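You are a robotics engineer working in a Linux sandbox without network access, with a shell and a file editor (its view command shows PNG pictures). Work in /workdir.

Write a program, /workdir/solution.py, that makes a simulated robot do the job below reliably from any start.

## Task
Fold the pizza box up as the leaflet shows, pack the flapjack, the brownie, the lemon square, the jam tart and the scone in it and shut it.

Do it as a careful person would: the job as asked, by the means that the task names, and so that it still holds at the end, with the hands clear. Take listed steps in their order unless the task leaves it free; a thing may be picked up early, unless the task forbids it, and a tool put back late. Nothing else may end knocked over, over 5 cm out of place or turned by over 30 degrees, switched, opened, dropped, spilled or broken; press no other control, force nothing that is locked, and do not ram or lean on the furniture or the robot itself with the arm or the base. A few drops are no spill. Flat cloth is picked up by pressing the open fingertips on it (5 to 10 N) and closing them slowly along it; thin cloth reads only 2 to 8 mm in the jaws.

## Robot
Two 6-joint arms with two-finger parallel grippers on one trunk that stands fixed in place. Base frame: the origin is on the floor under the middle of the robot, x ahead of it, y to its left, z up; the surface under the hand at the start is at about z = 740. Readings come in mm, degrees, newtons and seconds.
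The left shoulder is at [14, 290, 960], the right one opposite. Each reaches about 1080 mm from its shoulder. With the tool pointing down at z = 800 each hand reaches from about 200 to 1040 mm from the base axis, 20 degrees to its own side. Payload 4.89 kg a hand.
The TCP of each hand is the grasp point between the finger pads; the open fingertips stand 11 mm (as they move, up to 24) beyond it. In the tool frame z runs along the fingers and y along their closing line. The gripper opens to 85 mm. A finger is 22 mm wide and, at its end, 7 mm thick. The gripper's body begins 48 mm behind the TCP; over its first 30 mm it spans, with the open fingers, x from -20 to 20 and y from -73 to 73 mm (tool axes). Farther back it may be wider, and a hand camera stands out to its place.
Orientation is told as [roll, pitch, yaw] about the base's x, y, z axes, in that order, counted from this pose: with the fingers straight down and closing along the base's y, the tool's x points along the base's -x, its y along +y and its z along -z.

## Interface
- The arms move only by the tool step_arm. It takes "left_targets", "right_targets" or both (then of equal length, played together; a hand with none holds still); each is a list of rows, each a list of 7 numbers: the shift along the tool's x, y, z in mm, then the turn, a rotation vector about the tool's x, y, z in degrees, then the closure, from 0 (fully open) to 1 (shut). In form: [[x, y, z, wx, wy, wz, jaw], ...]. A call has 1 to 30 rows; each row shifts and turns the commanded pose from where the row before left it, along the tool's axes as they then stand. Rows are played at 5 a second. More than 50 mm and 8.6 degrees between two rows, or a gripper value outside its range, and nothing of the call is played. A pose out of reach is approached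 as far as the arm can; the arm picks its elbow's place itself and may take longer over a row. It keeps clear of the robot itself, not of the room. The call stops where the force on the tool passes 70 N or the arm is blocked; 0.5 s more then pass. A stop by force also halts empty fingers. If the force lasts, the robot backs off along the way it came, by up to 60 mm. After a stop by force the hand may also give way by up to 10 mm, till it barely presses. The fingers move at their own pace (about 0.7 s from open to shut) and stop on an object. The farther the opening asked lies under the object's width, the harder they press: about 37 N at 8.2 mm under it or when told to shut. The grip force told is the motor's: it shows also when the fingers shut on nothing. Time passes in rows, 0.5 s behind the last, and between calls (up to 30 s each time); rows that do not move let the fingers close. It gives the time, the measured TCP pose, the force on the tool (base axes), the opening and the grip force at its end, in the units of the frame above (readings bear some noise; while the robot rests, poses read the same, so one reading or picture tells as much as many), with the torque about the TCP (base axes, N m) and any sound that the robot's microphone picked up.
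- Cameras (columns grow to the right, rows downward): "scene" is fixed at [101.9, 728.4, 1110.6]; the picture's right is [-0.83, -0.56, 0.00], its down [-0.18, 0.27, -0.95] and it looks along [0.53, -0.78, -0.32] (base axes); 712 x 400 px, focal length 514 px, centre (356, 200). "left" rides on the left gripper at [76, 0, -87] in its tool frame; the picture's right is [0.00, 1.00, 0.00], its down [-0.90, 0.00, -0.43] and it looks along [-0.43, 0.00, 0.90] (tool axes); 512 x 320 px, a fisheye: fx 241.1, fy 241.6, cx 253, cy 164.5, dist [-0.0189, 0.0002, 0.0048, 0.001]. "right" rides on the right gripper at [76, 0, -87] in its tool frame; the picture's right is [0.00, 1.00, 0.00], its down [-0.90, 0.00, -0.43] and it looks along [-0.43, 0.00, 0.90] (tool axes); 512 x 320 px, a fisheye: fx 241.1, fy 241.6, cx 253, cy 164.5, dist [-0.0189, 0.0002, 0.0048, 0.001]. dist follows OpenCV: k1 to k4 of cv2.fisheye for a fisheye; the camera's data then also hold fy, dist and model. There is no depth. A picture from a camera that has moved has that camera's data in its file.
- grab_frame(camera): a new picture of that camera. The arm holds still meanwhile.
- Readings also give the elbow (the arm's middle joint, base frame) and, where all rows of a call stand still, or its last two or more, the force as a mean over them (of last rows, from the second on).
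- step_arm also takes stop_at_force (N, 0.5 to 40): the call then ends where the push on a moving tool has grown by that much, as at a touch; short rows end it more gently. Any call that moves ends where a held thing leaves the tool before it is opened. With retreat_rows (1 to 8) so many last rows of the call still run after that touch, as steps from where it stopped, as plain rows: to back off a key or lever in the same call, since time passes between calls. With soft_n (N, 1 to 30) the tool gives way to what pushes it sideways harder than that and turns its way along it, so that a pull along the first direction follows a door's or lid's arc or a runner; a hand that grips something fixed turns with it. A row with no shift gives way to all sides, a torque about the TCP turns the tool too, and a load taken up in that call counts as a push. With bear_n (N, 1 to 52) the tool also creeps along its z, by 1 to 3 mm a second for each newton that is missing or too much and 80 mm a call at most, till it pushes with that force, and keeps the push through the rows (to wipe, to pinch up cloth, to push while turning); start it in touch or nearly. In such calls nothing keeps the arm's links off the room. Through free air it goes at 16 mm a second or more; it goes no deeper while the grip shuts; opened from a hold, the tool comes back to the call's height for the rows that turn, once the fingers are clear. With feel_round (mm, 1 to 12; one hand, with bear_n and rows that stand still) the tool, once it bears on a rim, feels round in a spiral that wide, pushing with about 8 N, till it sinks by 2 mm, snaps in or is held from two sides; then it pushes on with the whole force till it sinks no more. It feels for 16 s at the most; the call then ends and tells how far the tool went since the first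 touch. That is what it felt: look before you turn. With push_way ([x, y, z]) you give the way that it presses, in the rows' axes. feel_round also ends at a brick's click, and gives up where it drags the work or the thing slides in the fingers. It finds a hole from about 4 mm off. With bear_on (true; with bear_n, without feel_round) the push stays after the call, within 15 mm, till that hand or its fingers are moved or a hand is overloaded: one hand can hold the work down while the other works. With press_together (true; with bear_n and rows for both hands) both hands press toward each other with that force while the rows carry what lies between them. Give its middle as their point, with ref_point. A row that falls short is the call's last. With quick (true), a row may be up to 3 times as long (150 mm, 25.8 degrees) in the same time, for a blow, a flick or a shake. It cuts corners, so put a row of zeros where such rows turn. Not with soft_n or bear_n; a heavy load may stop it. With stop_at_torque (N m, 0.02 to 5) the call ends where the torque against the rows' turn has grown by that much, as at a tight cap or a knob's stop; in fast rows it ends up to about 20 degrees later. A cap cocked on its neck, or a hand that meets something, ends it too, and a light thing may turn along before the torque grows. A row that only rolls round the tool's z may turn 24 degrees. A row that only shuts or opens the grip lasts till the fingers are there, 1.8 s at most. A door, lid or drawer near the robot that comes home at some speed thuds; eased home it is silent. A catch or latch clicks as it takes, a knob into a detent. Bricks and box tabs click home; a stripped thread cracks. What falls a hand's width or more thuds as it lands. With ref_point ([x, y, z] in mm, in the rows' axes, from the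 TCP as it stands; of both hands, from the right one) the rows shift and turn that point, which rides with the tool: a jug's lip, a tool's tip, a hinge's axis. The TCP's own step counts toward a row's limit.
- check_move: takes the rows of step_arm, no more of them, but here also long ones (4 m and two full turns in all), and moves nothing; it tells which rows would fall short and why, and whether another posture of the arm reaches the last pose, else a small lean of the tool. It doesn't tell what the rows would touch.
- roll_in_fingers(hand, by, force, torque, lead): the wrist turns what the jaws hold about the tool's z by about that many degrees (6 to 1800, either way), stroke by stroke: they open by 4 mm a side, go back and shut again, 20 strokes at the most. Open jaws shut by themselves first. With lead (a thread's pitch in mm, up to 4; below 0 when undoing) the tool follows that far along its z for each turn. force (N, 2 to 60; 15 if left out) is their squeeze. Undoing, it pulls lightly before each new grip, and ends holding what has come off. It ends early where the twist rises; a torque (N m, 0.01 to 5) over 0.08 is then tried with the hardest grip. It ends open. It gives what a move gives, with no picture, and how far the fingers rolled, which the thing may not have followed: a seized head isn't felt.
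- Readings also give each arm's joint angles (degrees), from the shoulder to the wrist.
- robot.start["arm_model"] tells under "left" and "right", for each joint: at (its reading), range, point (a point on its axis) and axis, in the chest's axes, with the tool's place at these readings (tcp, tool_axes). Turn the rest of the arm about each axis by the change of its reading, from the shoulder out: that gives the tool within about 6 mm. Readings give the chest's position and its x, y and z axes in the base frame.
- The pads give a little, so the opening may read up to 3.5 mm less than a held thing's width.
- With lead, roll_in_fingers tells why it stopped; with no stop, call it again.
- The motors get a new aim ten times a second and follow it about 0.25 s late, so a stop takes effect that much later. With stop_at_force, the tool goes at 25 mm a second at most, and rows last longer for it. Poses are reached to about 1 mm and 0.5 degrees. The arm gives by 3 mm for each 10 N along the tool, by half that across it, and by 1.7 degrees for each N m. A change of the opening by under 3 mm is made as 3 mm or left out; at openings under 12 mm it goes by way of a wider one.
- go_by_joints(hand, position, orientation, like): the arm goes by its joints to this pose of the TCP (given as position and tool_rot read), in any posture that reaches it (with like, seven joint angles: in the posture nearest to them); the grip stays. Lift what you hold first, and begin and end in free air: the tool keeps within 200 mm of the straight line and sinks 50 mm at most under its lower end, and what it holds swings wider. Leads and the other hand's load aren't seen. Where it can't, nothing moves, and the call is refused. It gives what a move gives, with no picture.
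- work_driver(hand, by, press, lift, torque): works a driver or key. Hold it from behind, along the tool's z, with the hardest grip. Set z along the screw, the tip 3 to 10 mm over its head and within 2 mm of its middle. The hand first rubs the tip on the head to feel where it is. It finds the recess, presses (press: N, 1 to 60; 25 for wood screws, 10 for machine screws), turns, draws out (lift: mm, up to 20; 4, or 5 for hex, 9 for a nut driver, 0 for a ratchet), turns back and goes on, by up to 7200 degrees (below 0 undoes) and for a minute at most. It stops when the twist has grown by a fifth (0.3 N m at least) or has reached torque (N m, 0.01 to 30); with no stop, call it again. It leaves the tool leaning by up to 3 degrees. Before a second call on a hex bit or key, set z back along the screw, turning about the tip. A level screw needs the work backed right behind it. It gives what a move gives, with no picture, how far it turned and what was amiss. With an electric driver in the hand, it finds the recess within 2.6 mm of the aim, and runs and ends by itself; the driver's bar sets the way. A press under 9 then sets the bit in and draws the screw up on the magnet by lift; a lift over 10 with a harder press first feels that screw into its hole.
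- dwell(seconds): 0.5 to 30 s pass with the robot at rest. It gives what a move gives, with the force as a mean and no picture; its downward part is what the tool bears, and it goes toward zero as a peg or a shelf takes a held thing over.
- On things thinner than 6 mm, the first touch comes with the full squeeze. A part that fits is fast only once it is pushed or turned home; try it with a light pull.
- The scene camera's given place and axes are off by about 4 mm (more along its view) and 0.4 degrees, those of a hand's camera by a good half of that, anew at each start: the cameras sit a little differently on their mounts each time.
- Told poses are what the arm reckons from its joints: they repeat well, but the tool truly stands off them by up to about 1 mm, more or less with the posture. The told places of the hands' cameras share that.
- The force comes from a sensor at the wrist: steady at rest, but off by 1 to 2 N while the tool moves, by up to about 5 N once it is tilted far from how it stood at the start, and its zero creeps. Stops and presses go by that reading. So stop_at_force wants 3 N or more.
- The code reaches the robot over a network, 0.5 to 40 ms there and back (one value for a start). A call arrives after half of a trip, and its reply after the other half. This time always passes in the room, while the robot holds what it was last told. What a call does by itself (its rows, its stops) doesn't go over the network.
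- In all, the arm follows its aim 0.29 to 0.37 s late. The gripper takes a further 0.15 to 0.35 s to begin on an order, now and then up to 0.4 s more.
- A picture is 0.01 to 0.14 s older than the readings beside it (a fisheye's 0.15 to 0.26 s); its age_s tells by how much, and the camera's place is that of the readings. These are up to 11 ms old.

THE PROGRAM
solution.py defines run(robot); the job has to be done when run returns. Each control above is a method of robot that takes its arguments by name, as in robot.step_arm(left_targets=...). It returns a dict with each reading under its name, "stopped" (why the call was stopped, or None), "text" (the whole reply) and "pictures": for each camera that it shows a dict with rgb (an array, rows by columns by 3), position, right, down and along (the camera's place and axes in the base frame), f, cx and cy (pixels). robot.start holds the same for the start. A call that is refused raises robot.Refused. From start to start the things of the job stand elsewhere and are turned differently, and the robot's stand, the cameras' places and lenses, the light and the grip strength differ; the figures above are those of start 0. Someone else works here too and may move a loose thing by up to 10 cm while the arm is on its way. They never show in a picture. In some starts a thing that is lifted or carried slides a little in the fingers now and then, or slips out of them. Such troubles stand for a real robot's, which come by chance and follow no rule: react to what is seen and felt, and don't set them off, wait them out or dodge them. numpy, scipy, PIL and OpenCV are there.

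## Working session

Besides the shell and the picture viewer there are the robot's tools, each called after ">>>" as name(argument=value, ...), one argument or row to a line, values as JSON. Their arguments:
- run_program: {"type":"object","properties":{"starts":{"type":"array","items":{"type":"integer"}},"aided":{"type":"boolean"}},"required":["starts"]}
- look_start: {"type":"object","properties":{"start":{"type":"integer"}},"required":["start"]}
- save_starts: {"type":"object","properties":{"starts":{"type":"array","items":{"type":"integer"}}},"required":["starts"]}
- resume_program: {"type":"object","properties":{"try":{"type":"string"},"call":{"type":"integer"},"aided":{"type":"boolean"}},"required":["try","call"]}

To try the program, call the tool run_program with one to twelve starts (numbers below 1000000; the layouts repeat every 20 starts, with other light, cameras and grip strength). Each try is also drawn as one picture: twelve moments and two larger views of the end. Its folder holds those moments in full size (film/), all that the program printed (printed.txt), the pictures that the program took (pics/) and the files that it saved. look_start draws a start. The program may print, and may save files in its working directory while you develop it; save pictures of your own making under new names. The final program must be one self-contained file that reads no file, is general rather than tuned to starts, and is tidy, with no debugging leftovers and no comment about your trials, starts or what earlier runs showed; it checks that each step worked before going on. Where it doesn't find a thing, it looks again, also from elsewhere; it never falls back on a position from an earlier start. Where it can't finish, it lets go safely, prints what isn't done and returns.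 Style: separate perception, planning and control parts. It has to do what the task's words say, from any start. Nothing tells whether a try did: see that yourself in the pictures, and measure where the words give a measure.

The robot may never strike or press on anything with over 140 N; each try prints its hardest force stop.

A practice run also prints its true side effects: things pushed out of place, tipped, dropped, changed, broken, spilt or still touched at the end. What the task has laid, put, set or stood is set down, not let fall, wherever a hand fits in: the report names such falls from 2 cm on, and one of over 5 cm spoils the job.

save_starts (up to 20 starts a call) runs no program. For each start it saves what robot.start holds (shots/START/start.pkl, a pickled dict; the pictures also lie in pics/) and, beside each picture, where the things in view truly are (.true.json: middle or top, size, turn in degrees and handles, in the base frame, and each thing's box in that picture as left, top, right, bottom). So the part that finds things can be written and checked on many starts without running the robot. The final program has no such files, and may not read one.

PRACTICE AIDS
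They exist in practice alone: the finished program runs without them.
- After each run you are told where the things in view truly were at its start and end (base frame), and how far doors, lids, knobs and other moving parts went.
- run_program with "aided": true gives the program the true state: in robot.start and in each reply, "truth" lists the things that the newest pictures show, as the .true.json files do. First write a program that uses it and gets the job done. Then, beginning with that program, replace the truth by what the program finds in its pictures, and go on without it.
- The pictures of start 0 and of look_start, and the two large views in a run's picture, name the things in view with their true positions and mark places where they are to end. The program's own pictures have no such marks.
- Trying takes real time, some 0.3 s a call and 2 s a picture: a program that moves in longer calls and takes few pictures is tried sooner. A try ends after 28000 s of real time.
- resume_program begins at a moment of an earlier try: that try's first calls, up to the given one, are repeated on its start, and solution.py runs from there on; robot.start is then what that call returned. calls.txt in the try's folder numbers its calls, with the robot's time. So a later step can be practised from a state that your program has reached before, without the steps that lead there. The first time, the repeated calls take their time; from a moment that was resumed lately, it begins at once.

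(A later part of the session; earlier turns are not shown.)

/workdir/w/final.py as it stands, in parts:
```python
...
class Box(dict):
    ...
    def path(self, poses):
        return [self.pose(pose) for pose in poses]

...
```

>>> run_program(
  starts=[1010,1011,1012,1013,1014,1015,1016,1017,1018,1019],
  aided=false,
)

```text
start 1010: the program ran to its end; ended at 650 s after 483 calls; force stops 0; side effects: none; picture: runs/081_start1010/film.png
truly, at the start (base frame, mm): pizza box middle [445.0, 200.0, 741.0], turned -180.0 degrees; flapjack middle [331.0, -245.0, 753.0], turned -17.0 degrees; pizza box inside top [445.0, 198.0, 743.0], turned -180.0 degrees; brownie middle [376.0, -300.0, 754.0], turned -11.0 degrees; lemon square middle [318.0, -340.0, 754.0], turned -5.0 degrees; jam tart middle [364.0, -395.0, 753.0], turned 1.0 degrees; scone middle [306.0, -436.0, 754.0], turned 7.0 degrees; box leaflet middle [736.0, 46.0, 873.0], turned -93.0 degrees; pizza box left back ear middle [555.0, 85.0, 741.0], turned to 0.0 degrees (shut 90.0, open 0.0); pizza box left lid wing middle [546.0, -30.0, 741.0], turned to 0.0 degrees (shut 90.0, open 0.0); cake tray middle [344.0, -344.0, 746.0], turned 173.0 degrees; pizza box left side middle [556.0, 200.0, 741.0], turned to 0.0 degrees (shut 90.0, open 0.0); pizza box back wall middle [445.0, 84.0, 741.0], turned to -0.0 degrees (shut 90.0, open 0.0); pizza box lid middle [445.0, -26.0, 741.0], turned to 0.0 degrees (shut 90.0, open 0.0); pizza box lid flap middle [445.0, -132.0, 741.0], turned to 0.0 degrees (shut 90.0, open 0.0); pizza box right back ear middle [335.0, 85.0, 741.0], turned to 0.0 degrees (shut 90.0, open 0.0)
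truly, at the end (base frame, mm): pizza box inside top [452.0, 202.0, 743.0], turned -177.0 degrees; pizza box wall top middle [448.0, 292.0, 790.0], turned to 81.0 degrees (shut 90.0, open 0.0); pizza box front wall middle [448.0, 295.0, 766.0], turned to 89.5 degrees (shut 90.0, open 0.0); pizza box inner wall middle [448.0, 288.0, 767.0], turned to 98.0 degrees (shut 90.0, open 0.0); pizza box lid flap middle [448.0, 281.0, 766.0], turned to 101.0 degrees (shut 90.0, open 0.0); pizza box lid middle [452.0, 199.0, 788.0], turned to 90.6 degrees (shut 90.0, open 0.0); pizza box back wall middle [456.0, 112.0, 766.0], turned to 90.7 degrees (shut 90.0, open 0.0); pizza box left side middle [539.0, 208.0, 766.0], turned to 89.3 degrees (shut 90.0, open 0.0); pizza box right lid wing middle [370.0, 198.0, 769.0], turned to 87.7 degrees (shut 90.0, open 0.0); pizza box right side middle [366.0, 200.0, 766.0], turned to 89.4 degrees (shut 90.0, open 0.0); box leaflet middle [736.0, 46.0, 873.0], turned -93.0 degrees; cake tray middle [344.0, -344.0, 746.0], turned 173.0 degrees
truly, parts that move: pizza box left back ear turns from 90 (shut) to 0 (open) degrees: 0 at the start, -23.2 to 160.1 on the way, 94.9 at the end; pizza box left lid wing turns from 90 (shut) to 0 (open) degrees: 0 at the start, 0 to 102.4 on the way, 87.7 at the end; pizza box left side turns from 90 (shut) to 0 (open) degrees: 0 at the start, 0 to 144.4 on the way, 89.3 at the end; pizza box back wall turns from 90 (shut) to 0 (open) degrees: -0 at the start, -0.5 to 90.8 on the way, 90.7 at the end; pizza box lid turns from 90 (shut) to 0 (open) degrees: 0 at the start, -0.8 to 90.6 on the way, 90.6 at the end; pizza box lid flap turns from 90 (shut) to 0 (open) degrees: 0 at the start, 0 to 172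 on the way, 101 at the end; pizza box right back ear turns from 90 (shut) to 0 (open) degrees: 0 at the start, -24 to 163.9 on the way, 97.4 at the end; pizza box front wall turns from 90 (shut) to 0 (open) degrees: -0 at the start, -0 to 90.6 on the way, 89.5 at the end
The box is folded, packed and shut.

start 1011: the program ran to its end; ended at 657 s after 505 calls; force stops 0; side effects: none; picture: runs/081_start1011/film.png
truly, at the start (base frame, mm): pizza box middle [445.0, 250.0, 741.0], turned -180.0 degrees; flapjack middle [379.0, -385.0, 753.0], turned 176.0 degrees; pizza box inside top [445.0, 248.0, 743.0], turned -180.0 degrees; brownie middle [322.0, -342.0, 754.0], turned -178.0 degrees; lemon square middle [369.0, -289.0, 754.0], turned -172.0 degrees; jam tart middle [313.0, -246.0, 753.0], turned -166.0 degrees; scone middle [360.0, -194.0, 754.0], turned -160.0 degrees; box leaflet middle [738.0, 119.0, 873.0], turned -93.0 degrees; pizza box left back ear middle [555.0, 135.0, 741.0], turned to 0.0 degrees (shut 90.0, open 0.0); pizza box left side middle [556.0, 250.0, 741.0], turned to 0.0 degrees (shut 90.0, open 0.0); pizza box left lid wing middle [546.0, 20.0, 741.0], turned to 0.0 degrees (shut 90.0, open 0.0); pizza box back wall middle [445.0, 134.0, 741.0], turned to -0.0 degrees (shut 90.0, open 0.0); pizza box left front ear middle [555.0, 367.0, 741.0], turned to -0.0 degrees (shut 90.0, open 0.0); pizza box lid middle [445.0, 24.0, 741.0], turned to 0.0 degrees (shut 90.0, open 0.0); cake tray middle [343.0, -292.0, 746.0], turned 6.0 degrees; pizza box front wall middle [445.0, 366.0, 741.0], turned to -0.0 degrees (shut 90.0, open 0.0)
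truly, at the end (base frame, mm): pizza box inside top [456.0, 256.0, 743.0], turned -179.0 degrees; pizza box wall top middle [454.0, 346.0, 790.0], turned to 81.8 degrees (shut 90.0, open 0.0); pizza box front wall middle [454.0, 349.0, 766.0], turned to 89.5 degrees (shut 90.0, open 0.0); pizza box inner wall middle [454.0, 342.0, 767.0], turned to 97.3 degrees (shut 90.0, open 0.0); pizza box lid flap middle [454.0, 335.0, 767.0], turned to 101.8 degrees (shut 90.0, open 0.0); pizza box lid middle [456.0, 253.0, 788.0], turned to 90.4 degrees (shut 90.0, open 0.0); pizza box back wall middle [458.0, 166.0, 766.0], turned to 90.8 degrees (shut 90.0, open 0.0); pizza box left lid wing middle [539.0, 258.0, 769.0], turned to 87.7 degrees (shut 90.0, open 0.0); pizza box left side middle [543.0, 260.0, 766.0], turned to 89.4 degrees (shut 90.0, open 0.0); pizza box right lid wing middle [373.0, 254.0, 769.0], turned to 87.7 degrees (shut 90.0, open 0.0); pizza box right side middle [369.0, 255.0, 766.0], turned to 89.3 degrees (shut 90.0, open 0.0); box leaflet middle [738.0, 119.0, 873.0], turned -93.0 degrees; cake tray middle [343.0, -292.0, 746.0], turned 6.0 degrees
truly, parts that move: pizza box left back ear turns from 90 (shut) to 0 (open) degrees: 0 at the start, -24.3 to 165.6 on the way, 98.2 at the end; pizza box left side turns from 90 (shut) to 0 (open) degrees: 0 at the start, 0 to 144.8 on the way, 89.4 at the end; pizza box left lid wing turns from 90 (shut) to 0 (open) degrees: 0 at the start, 0 to 105.2 on the way, 87.7 at the end; pizza box back wall turns from 90 (shut) to 0 (open) degrees: -0 at the start, -0.3 to 90.8 on the way, 90.8 at the end; pizza box left front ear turns from 90 (shut) to 0 (open) degrees: -0 at the start, -24.3 to 157.1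 on the way, 89.6 at the end; pizza box lid turns from 90 (shut) to 0 (open) degrees: 0 at the start, -0.3 to 90.4 on the way, 90.4 at the end; pizza box front wall turns from 90 (shut) to 0 (open) degrees: -0 at the start, -0 to 90.6 on the way, 89.5 at the end; pizza box wall top turns from 90 (shut) to 0 (open) degrees: -0 at the start, -0.5 to 83.3 on the way, 81.8 at the end
Could not pack the scone at this go: what was held has slipped out.
The box is folded, packed and shut.

start 1012: the program ran to its end; ended at 631 s after 483 calls; force stops 0; side effects: none; picture: runs/081_start1012/film.png
truly, at the start (base frame, mm): pizza box middle [445.0, 250.0, 741.0], turned 180.0 degrees; flapjack middle [666.0, -188.0, 753.0], turned -92.0 degrees; pizza box inside top [445.0, 248.0, 743.0], turned 180.0 degrees; brownie middle [626.0, -246.0, 754.0], turned -86.0 degrees; lemon square middle [571.0, -201.0, 754.0], turned -80.0 degrees; jam tart middle [531.0, -259.0, 753.0], turned -74.0 degrees; scone middle [476.0, -214.0, 754.0], turned -68.0 degrees; pizza box left side middle [556.0, 250.0, 741.0], turned to 0.0 degrees (shut 90.0, open 0.0); pizza box left back ear middle [555.0, 134.0, 741.0], turned to 0.0 degrees (shut 90.0, open 0.0); pizza box back wall middle [445.0, 134.0, 741.0], turned to -0.0 degrees (shut 90.0, open 0.0); box leaflet middle [744.0, 99.0, 873.0], turned -92.0 degrees; cake tray middle [575.0, -227.0, 746.0], turned 98.0 degrees; pizza box left front ear middle [556.0, 367.0, 741.0], turned to -0.0 degrees (shut 90.0, open 0.0); pizza box front wall middle [445.0, 365.0, 741.0], turned to -0.0 degrees (shut 90.0, open 0.0); pizza box right side middle [334.0, 250.0, 741.0], turned to 0.0 degrees (shut 90.0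, open 0.0); pizza box wall top middle [445.0, 393.0, 741.0], turned to -0.0 degrees (shut 90.0, open 0.0)
truly, at the end (base frame, mm): pizza box inside top [457.0, 258.0, 743.0], turned -179.0 degrees; pizza box wall top middle [456.0, 348.0, 790.0], turned to 80.2 degrees (shut 90.0, open 0.0); pizza box front wall middle [456.0, 351.0, 766.0], turned to 89.5 degrees (shut 90.0, open 0.0); pizza box inner wall middle [456.0, 344.0, 767.0], turned to 98.8 degrees (shut 90.0, open 0.0); pizza box lid flap middle [456.0, 337.0, 767.0], turned to 101.8 degrees (shut 90.0, open 0.0); pizza box lid middle [457.0, 255.0, 788.0], turned to 90.4 degrees (shut 90.0, open 0.0); pizza box back wall middle [459.0, 168.0, 766.0], turned to 90.8 degrees (shut 90.0, open 0.0); pizza box left side middle [544.0, 261.0, 766.0], turned to 89.4 degrees (shut 90.0, open 0.0); pizza box right lid wing middle [375.0, 257.0, 769.0], turned to 87.7 degrees (shut 90.0, open 0.0); pizza box right side middle [371.0, 258.0, 766.0], turned to 89.3 degrees (shut 90.0, open 0.0); box leaflet middle [744.0, 99.0, 873.0], turned -92.0 degrees; cake tray middle [575.0, -227.0, 746.0], turned 98.0 degrees
truly, parts that move: pizza box left side turns from 90 (shut) to 0 (open) degrees: 0 at the start, 0 to 144.4 on the way, 89.4 at the end; pizza box left back ear turns from 90 (shut) to 0 (open) degrees: 0 at the start, -23.2 to 163.6 on the way, 97 at the end; pizza box back wall turns from 90 (shut) to 0 (open) degrees: -0 at the start, -0.1 to 91 on the way, 90.8 at the end; pizza box left front ear turns from 90 (shut) to 0 (open) degrees: -0 at the start, -23.2 to 158.4 on the way, 89.6 at the end; pizza box front wall turns from 90 (shut) to 0 (open) degrees: -0 at the start, -0 to 90.6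 on the way, 89.5 at the end; pizza box right side turns from 90 (shut) to 0 (open) degrees: 0 at the start, 0 to 145 on the way, 89.3 at the end; pizza box wall top turns from 90 (shut) to 0 (open) degrees: -0 at the start, -0.4 to 81 on the way, 80.2 at the end; pizza box lid turns from 90 (shut) to 0 (open) degrees: 0 at the start, 0 to 90.4 on the way, 90.4 at the end
The box is folded, packed and shut.

start 1013: the program ran to its end; ended at 691 s after 498 calls; force stops 0; side effects: none; picture: runs/081_start1013/film.png
truly, at the start (base frame, mm): pizza box middle [495.0, 300.0, 741.0], turned -180.0 degrees; flapjack middle [688.0, -324.0, 753.0], turned -175.0 degrees; pizza box inside top [495.0, 298.0, 743.0], turned -180.0 degrees; brownie middle [625.0, -291.0, 754.0], turned -169.0 degrees; lemon square middle [663.0, -231.0, 754.0], turned -163.0 degrees; jam tart middle [601.0, -198.0, 753.0], turned -157.0 degrees; scone middle [639.0, -138.0, 754.0], turned -151.0 degrees; cake tray middle [638.0, -238.0, 746.0], turned 15.0 degrees; box leaflet middle [793.0, 193.0, 873.0], turned -95.0 degrees; pizza box left back ear middle [605.0, 185.0, 741.0], turned to 0.0 degrees (shut 90.0, open 0.0); pizza box left side middle [606.0, 300.0, 741.0], turned to 0.0 degrees (shut 90.0, open 0.0); pizza box back wall middle [495.0, 184.0, 741.0], turned to -0.0 degrees (shut 90.0, open 0.0); pizza box left lid wing middle [596.0, 70.0, 741.0], turned to 0.0 degrees (shut 90.0, open 0.0); pizza box lid middle [495.0, 74.0, 741.0], turned to 0.0 degrees (shut 90.0, open 0.0); pizza box left front ear middle [605.0, 417.0, 741.0], turned to -0.0 degrees (shut 90.0, open 0.0); pizza box front wall middle [495.0, 416.0, 741.0], turned to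 -0.0 degrees (shut 90.0, open 0.0)
truly, at the end (base frame, mm): pizza box inside top [517.0, 201.0, 743.0], turned -176.0 degrees; pizza box wall top middle [512.0, 291.0, 790.0], turned to 80.0 degrees (shut 90.0, open 0.0); pizza box front wall middle [511.0, 294.0, 766.0], turned to 89.5 degrees (shut 90.0, open 0.0); pizza box inner wall middle [512.0, 287.0, 767.0], turned to 99.0 degrees (shut 90.0, open 0.0); pizza box lid flap middle [512.0, 281.0, 768.0], turned to 99.8 degrees (shut 90.0, open 0.0); pizza box lid middle [518.0, 198.0, 788.0], turned to 90.0 degrees (shut 90.0, open 0.0); pizza box back wall middle [523.0, 111.0, 766.0], turned to 90.6 degrees (shut 90.0, open 0.0); pizza box left side middle [604.0, 208.0, 766.0], turned to 89.2 degrees (shut 90.0, open 0.0); pizza box right lid wing middle [435.0, 196.0, 770.0], turned to 87.7 degrees (shut 90.0, open 0.0); pizza box right side middle [431.0, 197.0, 766.0], turned to 89.2 degrees (shut 90.0, open 0.0); cake tray middle [638.0, -238.0, 746.0], turned 15.0 degrees; box leaflet middle [793.0, 193.0, 873.0], turned -95.0 degrees
truly, parts that move: pizza box left back ear turns from 90 (shut) to 0 (open) degrees: 0 at the start, -18.3 to 166.2 on the way, 92.3 at the end; pizza box left side turns from 90 (shut) to 0 (open) degrees: 0 at the start, 0 to 142.6 on the way, 89.2 at the end; pizza box back wall turns from 90 (shut) to 0 (open) degrees: -0 at the start, -0.3 to 90.6 on the way, 90.6 at the end; pizza box left lid wing turns from 90 (shut) to 0 (open) degrees: 0 at the start, 0 to 103.5 on the way, 87.7 at the end; pizza box lid turns from 90 (shut) to 0 (open) degrees: 0 at the start, 0 to 90 on the way, 90 at the end; pizza box left front ear turns from 90 (shut) to 0 (open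) degrees: -0 at the start, -18.3 to 161.3 on the way, 89.6 at the end; pizza box front wall turns from 90 (shut) to 0 (open) degrees: -0 at the start, -0 to 90.6 on the way, 89.5 at the end; pizza box lid flap turns from 90 (shut) to 0 (open) degrees: 0 at the start, 0 to 172 on the way, 99.8 at the end
The box is folded, packed and shut.

start 1014: the program ran to its end; ended at 652 s after 478 calls; force stops 0; side effects: none; picture: runs/081_start1014/film.png
truly, at the start (base frame, mm): pizza box middle [445.0, 200.0, 741.0], turned -180.0 degrees; flapjack middle [381.0, -394.0, 753.0], turned 111.0 degrees; pizza box inside top [445.0, 198.0, 743.0], turned -180.0 degrees; brownie middle [395.0, -324.0, 754.0], turned 117.0 degrees; lemon square middle [463.0, -345.0, 754.0], turned 123.0 degrees; jam tart middle [478.0, -276.0, 753.0], turned 129.0 degrees; scone middle [546.0, -296.0, 754.0], turned 135.0 degrees; box leaflet middle [730.0, 49.0, 873.0], turned -89.0 degrees; pizza box left back ear middle [555.0, 85.0, 741.0], turned to 0.0 degrees (shut 90.0, open 0.0); pizza box left side middle [556.0, 200.0, 741.0], turned to 0.0 degrees (shut 90.0, open 0.0); pizza box back wall middle [445.0, 84.0, 741.0], turned to -0.0 degrees (shut 90.0, open 0.0); pizza box left lid wing middle [546.0, -30.0, 741.0], turned to 0.0 degrees (shut 90.0, open 0.0); pizza box lid middle [445.0, -26.0, 741.0], turned to 0.0 degrees (shut 90.0, open 0.0); cake tray middle [450.0, -322.0, 746.0], turned -59.0 degrees; pizza box left front ear middle [555.0, 317.0, 741.0], turned to -0.0 degrees (shut 90.0, open 0.0); pizza box right back ear middle [335.0, 85.0, 741.0], turned to 0.0 degrees (shut 90.0, open 0.0)
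truly, at the end (base frame, mm): pizza box inside top [455.0, 201.0, 743.0], turned -179.0 degrees; pizza box wall top middle [454.0, 291.0, 790.0], turned to 80.3 degrees (shut 90.0, open 0.0); pizza box front wall middle [454.0, 295.0, 766.0], turned to 89.5 degrees (shut 90.0, open 0.0); pizza box inner wall middle [454.0, 287.0, 767.0], turned to 98.7 degrees (shut 90.0, open 0.0); pizza box lid flap middle [454.0, 280.0, 768.0], turned to 101.9 degrees (shut 90.0, open 0.0); pizza box lid middle [455.0, 198.0, 788.0], turned to 90.3 degrees (shut 90.0, open 0.0); pizza box back wall middle [456.0, 111.0, 766.0], turned to 90.7 degrees (shut 90.0, open 0.0); pizza box left lid wing middle [538.0, 202.0, 769.0], turned to 87.7 degrees (shut 90.0, open 0.0); pizza box left side middle [542.0, 204.0, 766.0], turned to 89.3 degrees (shut 90.0, open 0.0); pizza box right lid wing middle [372.0, 200.0, 769.0], turned to 87.7 degrees (shut 90.0, open 0.0); pizza box right side middle [368.0, 202.0, 766.0], turned to 89.3 degrees (shut 90.0, open 0.0); box leaflet middle [730.0, 49.0, 873.0], turned -89.0 degrees; cake tray middle [450.0, -322.0, 746.0], turned -59.0 degrees
truly, parts that move: pizza box left back ear turns from 90 (shut) to 0 (open) degrees: 0 at the start, -24.2 to 160.4 on the way, 95.1 at the end; pizza box left side turns from 90 (shut) to 0 (open) degrees: 0 at the start, 0 to 144.8 on the way, 89.3 at the end; pizza box back wall turns from 90 (shut) to 0 (open) degrees: -0 at the start, -0.1 to 90.7 on the way, 90.7 at the end; pizza box left lid wing turns from 90 (shut) to 0 (open) degrees: 0 at the start, 0 to 107 on the way, 87.7 at the end; pizza box lid turns from 90 (shut) to 0 (open) degrees: 0 at the start, -0.1 to 90.3 on the way, 90.3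 at the end; pizza box left front ear turns from 90 (shut) to 0 (open) degrees: -0 at the start, -24.2 to 158 on the way, 89.6 at the end; pizza box right back ear turns from 90 (shut) to 0 (open) degrees: 0 at the start, -26.7 to 164.2 on the way, 91.8 at the end; pizza box front wall turns from 90 (shut) to 0 (open) degrees: -0 at the start, -0 to 90.6 on the way, 89.5 at the end
The box is folded, packed and shut.

start 1015: the program ran to its end; ended at 710 s after 531 calls; force stops 0; side effects: none; picture: runs/081_start1015/film.png
truly, at the start (base frame, mm): pizza box middle [445.0, 150.0, 741.0], turned -180.0 degrees; flapjack middle [549.0, -297.0, 753.0], turned -10.0 degrees; pizza box inside top [445.0, 148.0, 743.0], turned -180.0 degrees; brownie middle [601.0, -345.0, 754.0], turned -4.0 degrees; lemon square middle [549.0, -393.0, 754.0], turned 2.0 degrees; jam tart middle [601.0, -441.0, 753.0], turned 8.0 degrees; scone middle [549.0, -489.0, 754.0], turned 14.0 degrees; box leaflet middle [730.0, -3.0, 873.0], turned -90.0 degrees; pizza box left back ear middle [555.0, 35.0, 741.0], turned to 0.0 degrees (shut 90.0, open 0.0); pizza box left side middle [556.0, 150.0, 741.0], turned to 0.0 degrees (shut 90.0, open 0.0); pizza box back wall middle [445.0, 34.0, 741.0], turned to -0.0 degrees (shut 90.0, open 0.0); pizza box left lid wing middle [546.0, -80.0, 741.0], turned to 0.0 degrees (shut 90.0, open 0.0); cake tray middle [575.0, -393.0, 746.0], turned 180.0 degrees; pizza box lid middle [445.0, -76.0, 741.0], turned to 0.0 degrees (shut 90.0, open 0.0); pizza box left front ear middle [555.0, 267.0, 741.0], turned to -0.0 degrees (shut 90.0, open 0.0); pizza box right back ear middle [335.0, 35.0, 741.0], turned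 to 0.0 degrees (shut 90.0, open 0.0)
truly, at the end (base frame, mm): pizza box inside top [455.0, 149.0, 743.0], turned -179.0 degrees; pizza box wall top middle [453.0, 239.0, 790.0], turned to 78.8 degrees (shut 90.0, open 0.0); pizza box front wall middle [453.0, 243.0, 766.0], turned to 89.5 degrees (shut 90.0, open 0.0); pizza box inner wall middle [453.0, 235.0, 767.0], turned to 100.1 degrees (shut 90.0, open 0.0); pizza box lid flap middle [453.0, 229.0, 769.0], turned to 101.9 degrees (shut 90.0, open 0.0); pizza box lid middle [455.0, 146.0, 789.0], turned to 89.6 degrees (shut 90.0, open 0.0); pizza box back wall middle [457.0, 60.0, 766.0], turned to 90.8 degrees (shut 90.0, open 0.0); pizza box left lid wing middle [538.0, 151.0, 770.0], turned to 87.7 degrees (shut 90.0, open 0.0); pizza box left side middle [542.0, 153.0, 766.0], turned to 89.2 degrees (shut 90.0, open 0.0); pizza box right lid wing middle [372.0, 148.0, 770.0], turned to 87.7 degrees (shut 90.0, open 0.0); pizza box right side middle [368.0, 149.0, 766.0], turned to 89.2 degrees (shut 90.0, open 0.0); box leaflet middle [730.0, -3.0, 873.0], turned -90.0 degrees; cake tray middle [575.0, -393.0, 746.0], turned 180.0 degrees
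truly, parts that move: pizza box left back ear turns from 90 (shut) to 0 (open) degrees: 0 at the start, -26 to 162.3 on the way, 96.3 at the end; pizza box left side turns from 90 (shut) to 0 (open) degrees: 0 at the start, 0 to 145.4 on the way, 89.2 at the end; pizza box back wall turns from 90 (shut) to 0 (open) degrees: -0 at the start, -0.2 to 90.8 on the way, 90.8 at the end; pizza box left lid wing turns from 90 (shut) to 0 (open) degrees: 0 at the start, 0 to 105.8 on the way, 87.7 at the end; pizza box lid turns from 90 (shut) to 0 (open) degrees: 0 at the start, 0 to 89.6 on the way, 89.6 at the end; pizza box left front ear turns from 90 (shut) to 0 (open) degrees: -0 at the start, -26 to 155.8 on the way, 89.6 at the end; pizza box right back ear turns from 90 (shut) to 0 (open) degrees: 0 at the start, -25.5 to 166.2 on the way, 98.8 at the end; pizza box front wall turns from 90 (shut) to 0 (open) degrees: -0 at the start, -0 to 90.6 on the way, 89.5 at the end
Could not pack the lemon square at this go: the lemon square did not come along.
The box is folded, packed and shut.

start 1016: the program ran to its end; ended at 640 s after 475 calls; force stops 0; side effects: none; picture: runs/081_start1016/film.png
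truly, at the start (base frame, mm): pizza box middle [545.0, 250.0, 741.0], turned -180.0 degrees; flapjack middle [420.0, -201.0, 753.0], turned -2.0 degrees; pizza box inside top [545.0, 248.0, 743.0], turned -180.0 degrees; brownie middle [479.0, -241.0, 754.0], turned 4.0 degrees; lemon square middle [434.0, -296.0, 754.0], turned 10.0 degrees; jam tart middle [493.0, -336.0, 753.0], turned 16.0 degrees; scone middle [448.0, -391.0, 754.0], turned 22.0 degrees; pizza box left back ear middle [655.0, 135.0, 741.0], turned to 0.0 degrees (shut 90.0, open 0.0); pizza box back wall middle [545.0, 134.0, 741.0], turned to -0.0 degrees (shut 90.0, open 0.0); box leaflet middle [838.0, 108.0, 873.0], turned -91.0 degrees; pizza box left lid wing middle [646.0, 20.0, 741.0], turned to 0.0 degrees (shut 90.0, open 0.0); pizza box lid middle [545.0, 24.0, 741.0], turned to 0.0 degrees (shut 90.0, open 0.0); pizza box left side middle [656.0, 250.0, 741.0], turned to 0.0 degrees (shut 90.0, open 0.0); pizza box right lid wing middle [444.0, 20.0, 741.0], turned to 0.0 degrees (shut 90.0, open 0.0); pizza box right back ear middle [434.0, 135.0, 741.0], turned to 0.0 degrees (shut 90.0, open 0.0); pizza box lid flap middle [545.0, -82.0, 741.0], turned to 0.0 degrees (shut 90.0, open 0.0)
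truly, at the end (base frame, mm): pizza box inside top [557.0, 258.0, 743.0], turned 179.0 degrees; pizza box wall top middle [559.0, 348.0, 790.0], turned to 79.0 degrees (shut 90.0, open 0.0); pizza box front wall middle [559.0, 351.0, 766.0], turned to 89.5 degrees (shut 90.0, open 0.0); pizza box inner wall middle [559.0, 344.0, 767.0], turned to 100.0 degrees (shut 90.0, open 0.0); pizza box lid flap middle [559.0, 337.0, 768.0], turned to 100.9 degrees (shut 90.0, open 0.0); pizza box lid middle [557.0, 255.0, 788.0], turned to 90.0 degrees (shut 90.0, open 0.0); pizza box back wall middle [555.0, 168.0, 766.0], turned to 90.8 degrees (shut 90.0, open 0.0); pizza box left lid wing middle [640.0, 256.0, 770.0], turned to 87.7 degrees (shut 90.0, open 0.0); pizza box left side middle [644.0, 257.0, 766.0], turned to 89.3 degrees (shut 90.0, open 0.0); pizza box right lid wing middle [474.0, 260.0, 770.0], turned to 87.7 degrees (shut 90.0, open 0.0); pizza box right side middle [470.0, 262.0, 766.0], turned to 89.3 degrees (shut 90.0, open 0.0); box leaflet middle [838.0, 108.0, 873.0], turned -91.0 degrees; cake tray middle [460.0, -292.0, 746.0], turned -172.0 degrees
truly, parts that move: pizza box left back ear turns from 90 (shut) to 0 (open) degrees: 0 at the start, -25.3 to 162.1 on the way, 96 at the end; pizza box back wall turns from 90 (shut) to 0 (open) degrees: -0 at the start, -0.1 to 90.8 on the way, 90.8 at the end; pizza box left lid wing turns from 90 (shut) to 0 (open) degrees: 0 at the start, 0 to 105.7 on the way, 87.7 at the end; pizza box lid turns from 90 (shut) to 0 (open) degrees: 0 at the start, 0 to 90 on the way, 90 at the end; pizza box left side turns from 90 (shut) to 0 (open) degrees: 0 at the start, 0 to 145.2 on the way, 89.3 at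 the end; pizza box right lid wing turns from 90 (shut) to 0 (open) degrees: 0 at the start, 0 to 97.4 on the way, 87.7 at the end; pizza box right back ear turns from 90 (shut) to 0 (open) degrees: 0 at the start, -23.1 to 165 on the way, 97.9 at the end; pizza box lid flap turns from 90 (shut) to 0 (open) degrees: 0 at the start, 0 to 172 on the way, 100.9 at the end
The box is folded, packed and shut.

start 1017: the program ran to its end; ended at 659 s after 489 calls; force stops 0; side effects: none; picture: runs/081_start1017/film.png
truly, at the start (base frame, mm): pizza box middle [595.0, 250.0, 741.0], turned -180.0 degrees; flapjack middle [458.0, -187.0, 753.0], turned 12.0 degrees; pizza box inside top [595.0, 248.0, 743.0], turned -180.0 degrees; brownie middle [524.0, -213.0, 754.0], turned 18.0 degrees; lemon square middle [493.0, -276.0, 754.0], turned 24.0 degrees; jam tart middle [559.0, -302.0, 753.0], turned 30.0 degrees; scone middle [529.0, -366.0, 754.0], turned 36.0 degrees; pizza box back wall middle [595.0, 134.0, 741.0], turned to -0.0 degrees (shut 90.0, open 0.0); pizza box right back ear middle [484.0, 135.0, 741.0], turned to 0.0 degrees (shut 90.0, open 0.0); pizza box lid middle [595.0, 24.0, 741.0], turned to 0.0 degrees (shut 90.0, open 0.0); pizza box right lid wing middle [494.0, 20.0, 741.0], turned to 0.0 degrees (shut 90.0, open 0.0); pizza box right side middle [484.0, 250.0, 741.0], turned to 0.0 degrees (shut 90.0, open 0.0); pizza box left back ear middle [705.0, 135.0, 741.0], turned to 0.0 degrees (shut 90.0, open 0.0); pizza box left lid wing middle [696.0, 21.0, 741.0], turned to 0.0 degrees (shut 90.0, open 0.0); pizza box left side middle [706.0, 250.0, 741.0], turned to 0.0 degrees (shut 90.0, open 0.0); pizza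 box lid flap middle [595.0, -82.0, 741.0], turned to 0.0 degrees (shut 90.0, open 0.0)
truly, at the end (base frame, mm): pizza box inside top [608.0, 256.0, 743.0], turned -178.0 degrees; pizza box wall top middle [604.0, 346.0, 790.0], turned to 81.6 degrees (shut 90.0, open 0.0); pizza box front wall middle [604.0, 349.0, 766.0], turned to 89.5 degrees (shut 90.0, open 0.0); pizza box inner wall middle [605.0, 342.0, 767.0], turned to 97.4 degrees (shut 90.0, open 0.0); pizza box lid flap middle [605.0, 335.0, 768.0], turned to 101.9 degrees (shut 90.0, open 0.0); pizza box lid middle [608.0, 253.0, 788.0], turned to 89.9 degrees (shut 90.0, open 0.0); pizza box back wall middle [612.0, 166.0, 766.0], turned to 90.8 degrees (shut 90.0, open 0.0); pizza box left lid wing middle [691.0, 260.0, 770.0], turned to 87.7 degrees (shut 90.0, open 0.0); pizza box left side middle [695.0, 261.0, 766.0], turned to 89.2 degrees (shut 90.0, open 0.0); pizza box right lid wing middle [526.0, 253.0, 770.0], turned to 87.7 degrees (shut 90.0, open 0.0); pizza box right side middle [522.0, 254.0, 766.0], turned to 89.3 degrees (shut 90.0, open 0.0); box leaflet middle [894.0, 138.0, 873.0], turned -94.0 degrees; cake tray middle [518.0, -267.0, 746.0], turned -158.0 degrees
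truly, parts that move: pizza box back wall turns from 90 (shut) to 0 (open) degrees: -0 at the start, -1.2 to 90.8 on the way, 90.8 at the end; pizza box right back ear turns from 90 (shut) to 0 (open) degrees: 0 at the start, -23.7 to 166.1 on the way, 98.7 at the end; pizza box lid turns from 90 (shut) to 0 (open) degrees: 0 at the start, 0 to 89.9 on the way, 89.9 at the end; pizza box right lid wing turns from 90 (shut) to 0 (open) degrees: 0 at the start, 0 to 99.5 on the way, 87.7 at the end; pizza box right side turns from 90 (shut) to 0 (open) degrees: 0 at the start, 0 to 144.6 on the way, 89.3 at the end; pizza box left back ear turns from 90 (shut) to 0 (open) degrees: 0 at the start, -23.5 to 162.6 on the way, 96.4 at the end; pizza box left lid wing turns from 90 (shut) to 0 (open) degrees: 0 at the start, 0 to 103.7 on the way, 87.7 at the end; pizza box left side turns from 90 (shut) to 0 (open) degrees: 0 at the start, 0 to 144.5 on the way, 89.2 at the end
The box is folded, packed and shut.

start 1018: the program ran to its end; ended at 664 s after 498 calls; force stops 0; side effects: none; picture: runs/081_start1018/film.png
truly, at the start (base frame, mm): pizza box middle [545.0, 350.0, 741.0], turned 180.0 degrees; flapjack middle [659.0, -134.0, 753.0], turned -97.0 degrees; pizza box inside top [545.0, 348.0, 743.0], turned 180.0 degrees; brownie middle [614.0, -189.0, 754.0], turned -91.0 degrees; lemon square middle [563.0, -139.0, 754.0], turned -85.0 degrees; jam tart middle [518.0, -194.0, 753.0], turned -79.0 degrees; scone middle [467.0, -144.0, 754.0], turned -73.0 degrees; cake tray middle [564.0, -165.0, 746.0], turned 93.0 degrees; pizza box back wall middle [545.0, 234.0, 741.0], turned to -0.0 degrees (shut 90.0, open 0.0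); pizza box left side middle [656.0, 350.0, 741.0], turned to 0.0 degrees (shut 90.0, open 0.0); pizza box right side middle [434.0, 350.0, 741.0], turned to 0.0 degrees (shut 90.0, open 0.0); pizza box left back ear middle [655.0, 234.0, 741.0], turned to 0.0 degrees (shut 90.0, open 0.0); pizza box front wall middle [545.0, 465.0, 741.0], turned to -0.0 degrees (shut 90.0, open 0.0); pizza box right back ear middle [435.0, 234.0, 741.0], turned to 0.0 degrees (shut 90.0, open 0.0); pizza box wall top middle [545.0, 493.0, 741.0], turned to -0.0 degrees (shut 90.0, open 0.0); pizza box left front ear middle [656.0, 467.0, 741.0], turned to -0.0 degrees (shut 90.0, open 0.0)
truly, at the end (base frame, mm): pizza box inside top [565.0, 249.0, 743.0], turned -176.0 degrees; pizza box wall top middle [559.0, 339.0, 790.0], turned to 82.0 degrees (shut 90.0, open 0.0); pizza box front wall middle [558.0, 342.0, 766.0], turned to 89.5 degrees (shut 90.0, open 0.0); pizza box inner wall middle [559.0, 335.0, 767.0], turned to 97.0 degrees (shut 90.0, open 0.0); pizza box lid flap middle [559.0, 328.0, 767.0], turned to 101.0 degrees (shut 90.0, open 0.0); pizza box lid middle [565.0, 246.0, 788.0], turned to 90.3 degrees (shut 90.0, open 0.0); pizza box back wall middle [571.0, 159.0, 766.0], turned to 90.7 degrees (shut 90.0, open 0.0); pizza box left lid wing middle [647.0, 254.0, 769.0], turned to 87.7 degrees (shut 90.0, open 0.0); pizza box left side middle [651.0, 256.0, 766.0], turned to 89.3 degrees (shut 90.0, open 0.0); pizza box right lid wing middle [482.0, 243.0, 769.0], turned to 87.7 degrees (shut 90.0, open 0.0); pizza box right side middle [478.0, 245.0, 766.0], turned to 89.3 degrees (shut 90.0, open 0.0); cake tray middle [564.0, -165.0, 746.0], turned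 93.0 degrees; box leaflet middle [833.0, 230.0, 873.0], turned -90.0 degrees
truly, parts that move: pizza box back wall turns from 90 (shut) to 0 (open) degrees: -0 at the start, -0.9 to 90.7 on the way, 90.7 at the end; pizza box left side turns from 90 (shut) to 0 (open) degrees: 0 at the start, 0 to 142.8 on the way, 89.3 at the end; pizza box right side turns from 90 (shut) to 0 (open) degrees: 0 at the start, 0 to 146 on the way, 89.3 at the end; pizza box left back ear turns from 90 (shut) to 0 (open) degrees: 0 at the start, -18.7 to 164.5 on the way, 96.4 at the end; pizza box front wall turns from 90 (shut) to 0 (open) degrees: -0 at the start, -0 to 90.6 on the way, 89.5 at the end; pizza box right back ear turns from 90 (shut) to 0 (open) degrees: 0 at the start, -27.7 to 158.6 on the way, 94.2 at the end; pizza box wall top turns from 90 (shut) to 0 (open) degrees: -0 at the start, -0.7 to 83.6 on the way, 82 at the end; pizza box left front ear turns from 90 (shut) to 0 (open) degrees: -0 at the start, -18.7 to 160 on the way, 89.6 at the end
The box is folded, packed and shut.

start 1019: the program ran to its end; ended at 708 s after 537 calls; force stops 0; side effects: none; picture: runs/081_start1019/film.png
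truly, at the start (base frame, mm): pizza box middle [495.0, 350.0, 741.0], turned 180.0 degrees; flapjack middle [341.0, -157.0, 753.0], turned 68.0 degrees; pizza box inside top [495.0, 348.0, 743.0], turned 180.0 degrees; brownie middle [398.0, -117.0, 754.0], turned 74.0 degrees; lemon square middle [435.0, -177.0, 754.0], turned 80.0 degrees; jam tart middle [492.0, -137.0, 753.0], turned 86.0 degrees; scone middle [528.0, -197.0, 754.0], turned 92.0 degrees; pizza box left side middle [606.0, 350.0, 741.0], turned to 0.0 degrees (shut 90.0, open 0.0); pizza box left front ear middle [606.0, 467.0, 741.0], turned to -0.0 degrees (shut 90.0, open 0.0); box leaflet middle [816.0, 241.0, 873.0], turned -101.0 degrees; pizza box front wall middle [495.0, 465.0, 741.0], turned to -0.0 degrees (shut 90.0, open 0.0); pizza box left back ear middle [605.0, 234.0, 741.0], turned to 0.0 degrees (shut 90.0, open 0.0); cake tray middle [440.0, -152.0, 746.0], turned -102.0 degrees; pizza box wall top middle [495.0, 493.0, 741.0], turned to -0.0 degrees (shut 90.0, open 0.0); pizza box inner wall middle [495.0, 520.0, 741.0], turned to 0.0 degrees (shut 90.0, open 0.0); pizza box back wall middle [495.0, 234.0, 741.0], turned to -0.0 degrees (shut 90.0, open 0.0)
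truly, at the end (base frame, mm): pizza box inside top [507.0, 246.0, 743.0], turned 178.0 degrees; pizza box wall top middle [510.0, 337.0, 790.0], turned to 88.5 degrees (shut 90.0, open 0.0); pizza box front wall middle [510.0, 340.0, 766.0], turned to 89.4 degrees (shut 90.0, open 0.0); pizza box inner wall middle [510.0, 333.0, 766.0], turned to 90.6 degrees (shut 90.0, open 0.0); pizza box lid flap middle [509.0, 326.0, 767.0], turned to 99.6 degrees (shut 90.0, open 0.0); pizza box lid middle [507.0, 244.0, 788.0], turned to 90.4 degrees (shut 90.0, open 0.0); pizza box back wall middle [504.0, 157.0, 766.0], turned to 90.7 degrees (shut 90.0, open 0.0); pizza box left lid wing middle [590.0, 244.0, 769.0], turned to 87.7 degrees (shut 90.0, open 0.0); pizza box left side middle [594.0, 245.0, 766.0], turned to 89.3 degrees (shut 90.0, open 0.0); pizza box right lid wing middle [424.0, 249.0, 769.0], turned to 87.7 degrees (shut 90.0, open 0.0); pizza box right side middle [420.0, 251.0, 766.0], turned to 89.4 degrees (shut 90.0, open 0.0); cake tray middle [440.0, -152.0, 746.0], turned -102.0 degrees; box leaflet middle [816.0, 241.0, 873.0], turned -101.0 degrees
truly, parts that move: pizza box left side turns from 90 (shut) to 0 (open) degrees: 0 at the start, 0 to 144.9 on the way, 89.3 at the end; pizza box left front ear turns from 90 (shut) to 0 (open) degrees: -0 at the start, -24.5 to 155.7 on the way, 89.6 at the end; pizza box front wall turns from 90 (shut) to 0 (open) degrees: -0 at the start, -0 to 90.6 on the way, 89.4 at the end; pizza box left back ear turns from 90 (shut) to 0 (open) degrees: 0 at the start, -24.4 to 158.1 on the way, 93.8 at the end; pizza box wall top turns from 90 (shut) to 0 (open) degrees: -0 at the start, -0.7 to 90.1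 on the way, 88.5 at the end; pizza box inner wall turns from 90 (shut) to 0 (open) degrees: 0 at the start, 0 to 154.8 on the way, 90.6 at the end; pizza box back wall turns from 90 (shut) to 0 (open) degrees: -0 at the start, -1.7 to 90.7 on the way, 90.7 at the end; pizza box lid turns from 90 (shut) to 0 (open) degrees: 0 at the start, 0 to 90.4 on the way, 90.4 at the end
Could not pack the scone at this go: what was held has slipped out.
The box is folded, packed and shut.
```

```bash
cd /workdir; cmp solution.py w/solution_v2.py && echo same; ls runs | tail -15; ls runs/081_start1011; ls runs/081_start1011/pics | tail -30; cat runs/081_start1011/printed.txt
```

```text
same
079_start1008
079_start1009
080_start1008
080_start141
080_start157
081_start1010
081_start1011
081_start1012
081_start1013
081_start1014
081_start1015
081_start1016
081_start1017
081_start1018
081_start1019
calls.txt
film
film.png
pics
printed.txt
solution.py
502_scene.json
502_scene.png
503_left.json
503_left.png
504_right.json
504_right.png
508_scene.json
508_scene.png
509_left.json
509_left.png
510_right.json
510_right.png
515_scene.json
515_scene.png
516_left.json
516_left.png
517_right.json
517_right.png
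523_scene.json
523_scene.png
524_left.json
524_left.png
525_right.json
525_right.png
531_scene.json
531_scene.png
532_left.json
532_left.png
533_right.json
533_right.png
Could not pack the scone at this go: what was held has slipped out.
The box is folded, packed and shut.
```

```bash
cd /workdir; grep -n "check_packing" -A32 src/6_job.py | head -120; tail -40 runs/081_start1011/calls.txt | cut -c1-160
```

```text
38:            ("see that all cakes lie in the box", self.check_packing),
39-            ("tuck the wings in", self.tuck_wings),
40-            ("press the lid shut", self.shut_lid),
41-        ]
42-        for index, (name, step) in enumerate(steps):
43-            if not self.achieve(name, step):
44-                self.let_go()
45-                print("Not done:", "; ".join(name for name, _ in steps[index:]))
46-                return
47-        print("The box is folded, packed and shut.")
48-
49-    def achieve(self, name, step):
50-        """Goes at a step till it has worked. After trouble it first takes stock of the box."""
51-        troubled = False
52-        for _ in range(4):
53-            try:
54-                if troubled and self.blank:
55-                    self.look_over({crease: self.box[crease] for crease in ("back wall", "lid")})
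56-                troubled = False
57-                if step():
58-                    return True
59-                print(f"Could not {name} at this go.")
60-            except Trouble as trouble:
61-                print(f"Could not {name} at this go: {trouble}.")
62-                self.let_go()
63-                troubled = True
64-        return False
65-
66-    def let_go(self):
67-        """Sets down what is held, frees the fingers and lifts both hands clear."""
68-        try:
69-            self.set_down()
70-            for hand in HANDS:
--
434:    def check_packing(self):
435-        """Looks into the box. A cake that doesn't show there is looked for all round it."""
436-        self.look_over()
437-        self.travel({"left": at_tip([10, 20, 130], facing(0, 15), OPEN)})
438-        view, = self.eyes.views("left")
439-        sightings = {cake: find_cake(view, cake, self.box.origin, 70) for cake in CAKES if can_show(view, cake)}
440-        strays = []
441-        for cake, seen in sightings.items():
442-            if not (seen and is_packed(self.box, seen)):
443-                self.packed.discard(cake)
444-                if not self.survey(cake):
445-                    print(f"The {cake.name} was set down in the box, but shows neither there nor elsewhere.")
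446-                elif not is_packed(self.box, self.cakes[cake]):
447-                    strays.append(cake)
448-                    self.pack(cake)
449-        return not strays
450-
451-    # ---- shutting --------------------------------------------------------------------
452-
453-    def follow_lid(self, states, **options):
454-        """Moves both hands through states of the lid, given as arguments of `at_wings`."""
455-        poses = [at_wings(*state) for state in states]
456-        self.rig.move({hand: [self.box.pose(pose[hand]) for pose in poses] for hand in HANDS}, **options)
457-
458-    def tuck_wings(self):
459-        if sum(self.look_at_lid()) < 135:
460-            self.lower_lid()
461-        self.travel(CLEAR_OF_BOX)
462-        self.eyes.assume({"far wing": 87, "near wing": 87}, 3.0)
463-        self.eyes.look({"back wall": 90, "lid": 72})
464-        return self.lid_angle() > 145
465-
466-    def look_at_lid(self):
466 614.1 s dwell
467 614.1 s grab_frame
468 614.1 s grab_frame
469 614.1 s grab_frame
470 616.5 s step_arm
471 617.5 s dwell
472 617.5 s grab_frame
473 618.8 s dwell
474 618.8 s grab_frame
475 618.8 s grab_frame
476 618.8 s grab_frame
477 622.0 s step_arm
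478 624.2 s step_arm
479 625.2 s dwell
480 625.2 s grab_frame
481 625.2 s grab_frame
482 625.2 s grab_frame
483 626.4 s step_arm
484 629.0 s step_arm
485 633.0 s step_arm
486 634.0 s dwell
487 634.0 s grab_frame
488 634.0 s grab_frame
489 634.0 s grab_frame
490 637.4 s step_arm
491 638.8 s step_arm
492 639.8 s step_arm
493 642.0 s step_arm
494 643.0 s dwell
495 643.0 s grab_frame
496 643.0 s grab_frame
497 643.0 s grab_frame
498 644.6 s step_arm
499 650.4 s step_arm
500 652.0 s step_arm
501 655.5 s dwell
502 656.5 s dwell
503 656.5 s grab_frame
504 656.6 s grab_frame
505 656.6 s grab_frame
```

```bash
cd /workdir; for s in 1010 1011 1012 1013 1014 1015 1016 1017 1018 1019; do echo $s: $(ls runs/081_start$s/pics/*.png | sed 's#.*/##; s/.png//' | tail -22 | tr '\n' ' '); done
```

```text
1010: 463_left 464_right 468_right 471_scene 472_left 473_right 476_left 478_scene 479_left 480_right 484_scene 485_left 486_right 491_scene 492_left 493_right 499_scene 500_left 501_right 507_scene 508_left 509_right
1011: 487_left 488_right 492_right 495_scene 496_left 497_right 500_left 502_scene 503_left 504_right 508_scene 509_left 510_right 515_scene 516_left 517_right 523_scene 524_left 525_right 531_scene 532_left 533_right
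1012: 463_left 464_right 468_right 471_scene 472_left 473_right 476_left 478_scene 479_left 480_right 484_scene 485_left 486_right 491_scene 492_left 493_right 499_scene 500_left 501_right 507_scene 508_left 509_right
1013: 478_left 479_right 483_right 486_scene 487_left 488_right 491_left 493_scene 494_left 495_right 499_scene 500_left 501_right 506_scene 507_left 508_right 514_scene 515_left 516_right 522_scene 523_left 524_right
1014: 458_left 459_right 463_right 466_scene 467_left 468_right 471_left 473_scene 474_left 475_right 479_scene 480_left 481_right 486_scene 487_left 488_right 494_scene 495_left 496_right 502_scene 503_left 504_right
1015: 512_left 513_right 517_right 520_scene 521_left 522_right 525_left 527_scene 528_left 529_right 533_scene 534_left 535_right 540_scene 541_left 542_right 548_scene 549_left 550_right 556_scene 557_left 558_right
1016: 455_left 456_right 460_right 463_scene 464_left 465_right 468_left 470_scene 471_left 472_right 476_scene 477_left 478_right 483_scene 484_left 485_right 491_scene 492_left 493_right 499_scene 500_left 501_right
1017: 469_left 470_right 474_right 477_scene 478_left 479_right 482_left 484_scene 485_left 486_right 490_scene 491_left 492_right 497_scene 498_left 499_right 505_scene 506_left 507_right 513_scene 514_left 515_right
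1018: 478_left 479_right 483_right 486_scene 487_left 488_right 491_left 493_scene 494_left 495_right 499_scene 500_left 501_right 506_scene 507_left 508_right 514_scene 515_left 516_right 522_scene 523_left 524_right
1019: 516_left 517_right 521_right 524_scene 525_left 526_right 529_left 531_scene 532_left 533_right 537_scene 538_left 539_right 544_scene 545_left 546_right 552_scene 553_left 554_right 561_scene 562_left 563_right
```

```bash
cd /workdir; cat > w/packm.py <<'EOF'
import sys,glob,os
from PIL import Image, ImageDraw
run=sys.argv[1]
ds=sorted(glob.glob(f'runs/{run}_start*'))
ims=[];ends=[]
for d in ds:
    ps=sorted(glob.glob(d+'/pics/*.png'))
    # last lone left picture
    cand=[i for i,p in enumerate(ps) if p.endswith('left.png') and not ps[i-1].endswith('scene.png')]
    p=ps[cand[-1]]
    im=Image.open(p).convert('RGB'); ImageDraw.Draw(im).text((4,4),d.split('start')[1]+' '+os.path.basename(p),fill=(255,0,0)); ims.append(im)
    p=[p for p in ps if p.endswith('scene.png')][-1]
    im=Image.open(p).convert('RGB').resize((512,288)); ImageDraw.Draw(im).text((4,4),d.split('start')[1]+' '+os.path.basename(p),fill=(255,0,0)); ends.append(im)
for name,L in (('pack',ims),('end',ends)):
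    w,h=L[0].size; n=len(L); c=3; r=(n+c-1)//c
    M=Image.new('RGB',(w*c,h*r))
    for i,im in enumerate(L): M.paste(im,((i%c)*w,(i//c)*h))
    M.save(f'w/m_{name}_{run}.png')
EOF
python3 w/packm.py 081
```

```text
(no output)
```

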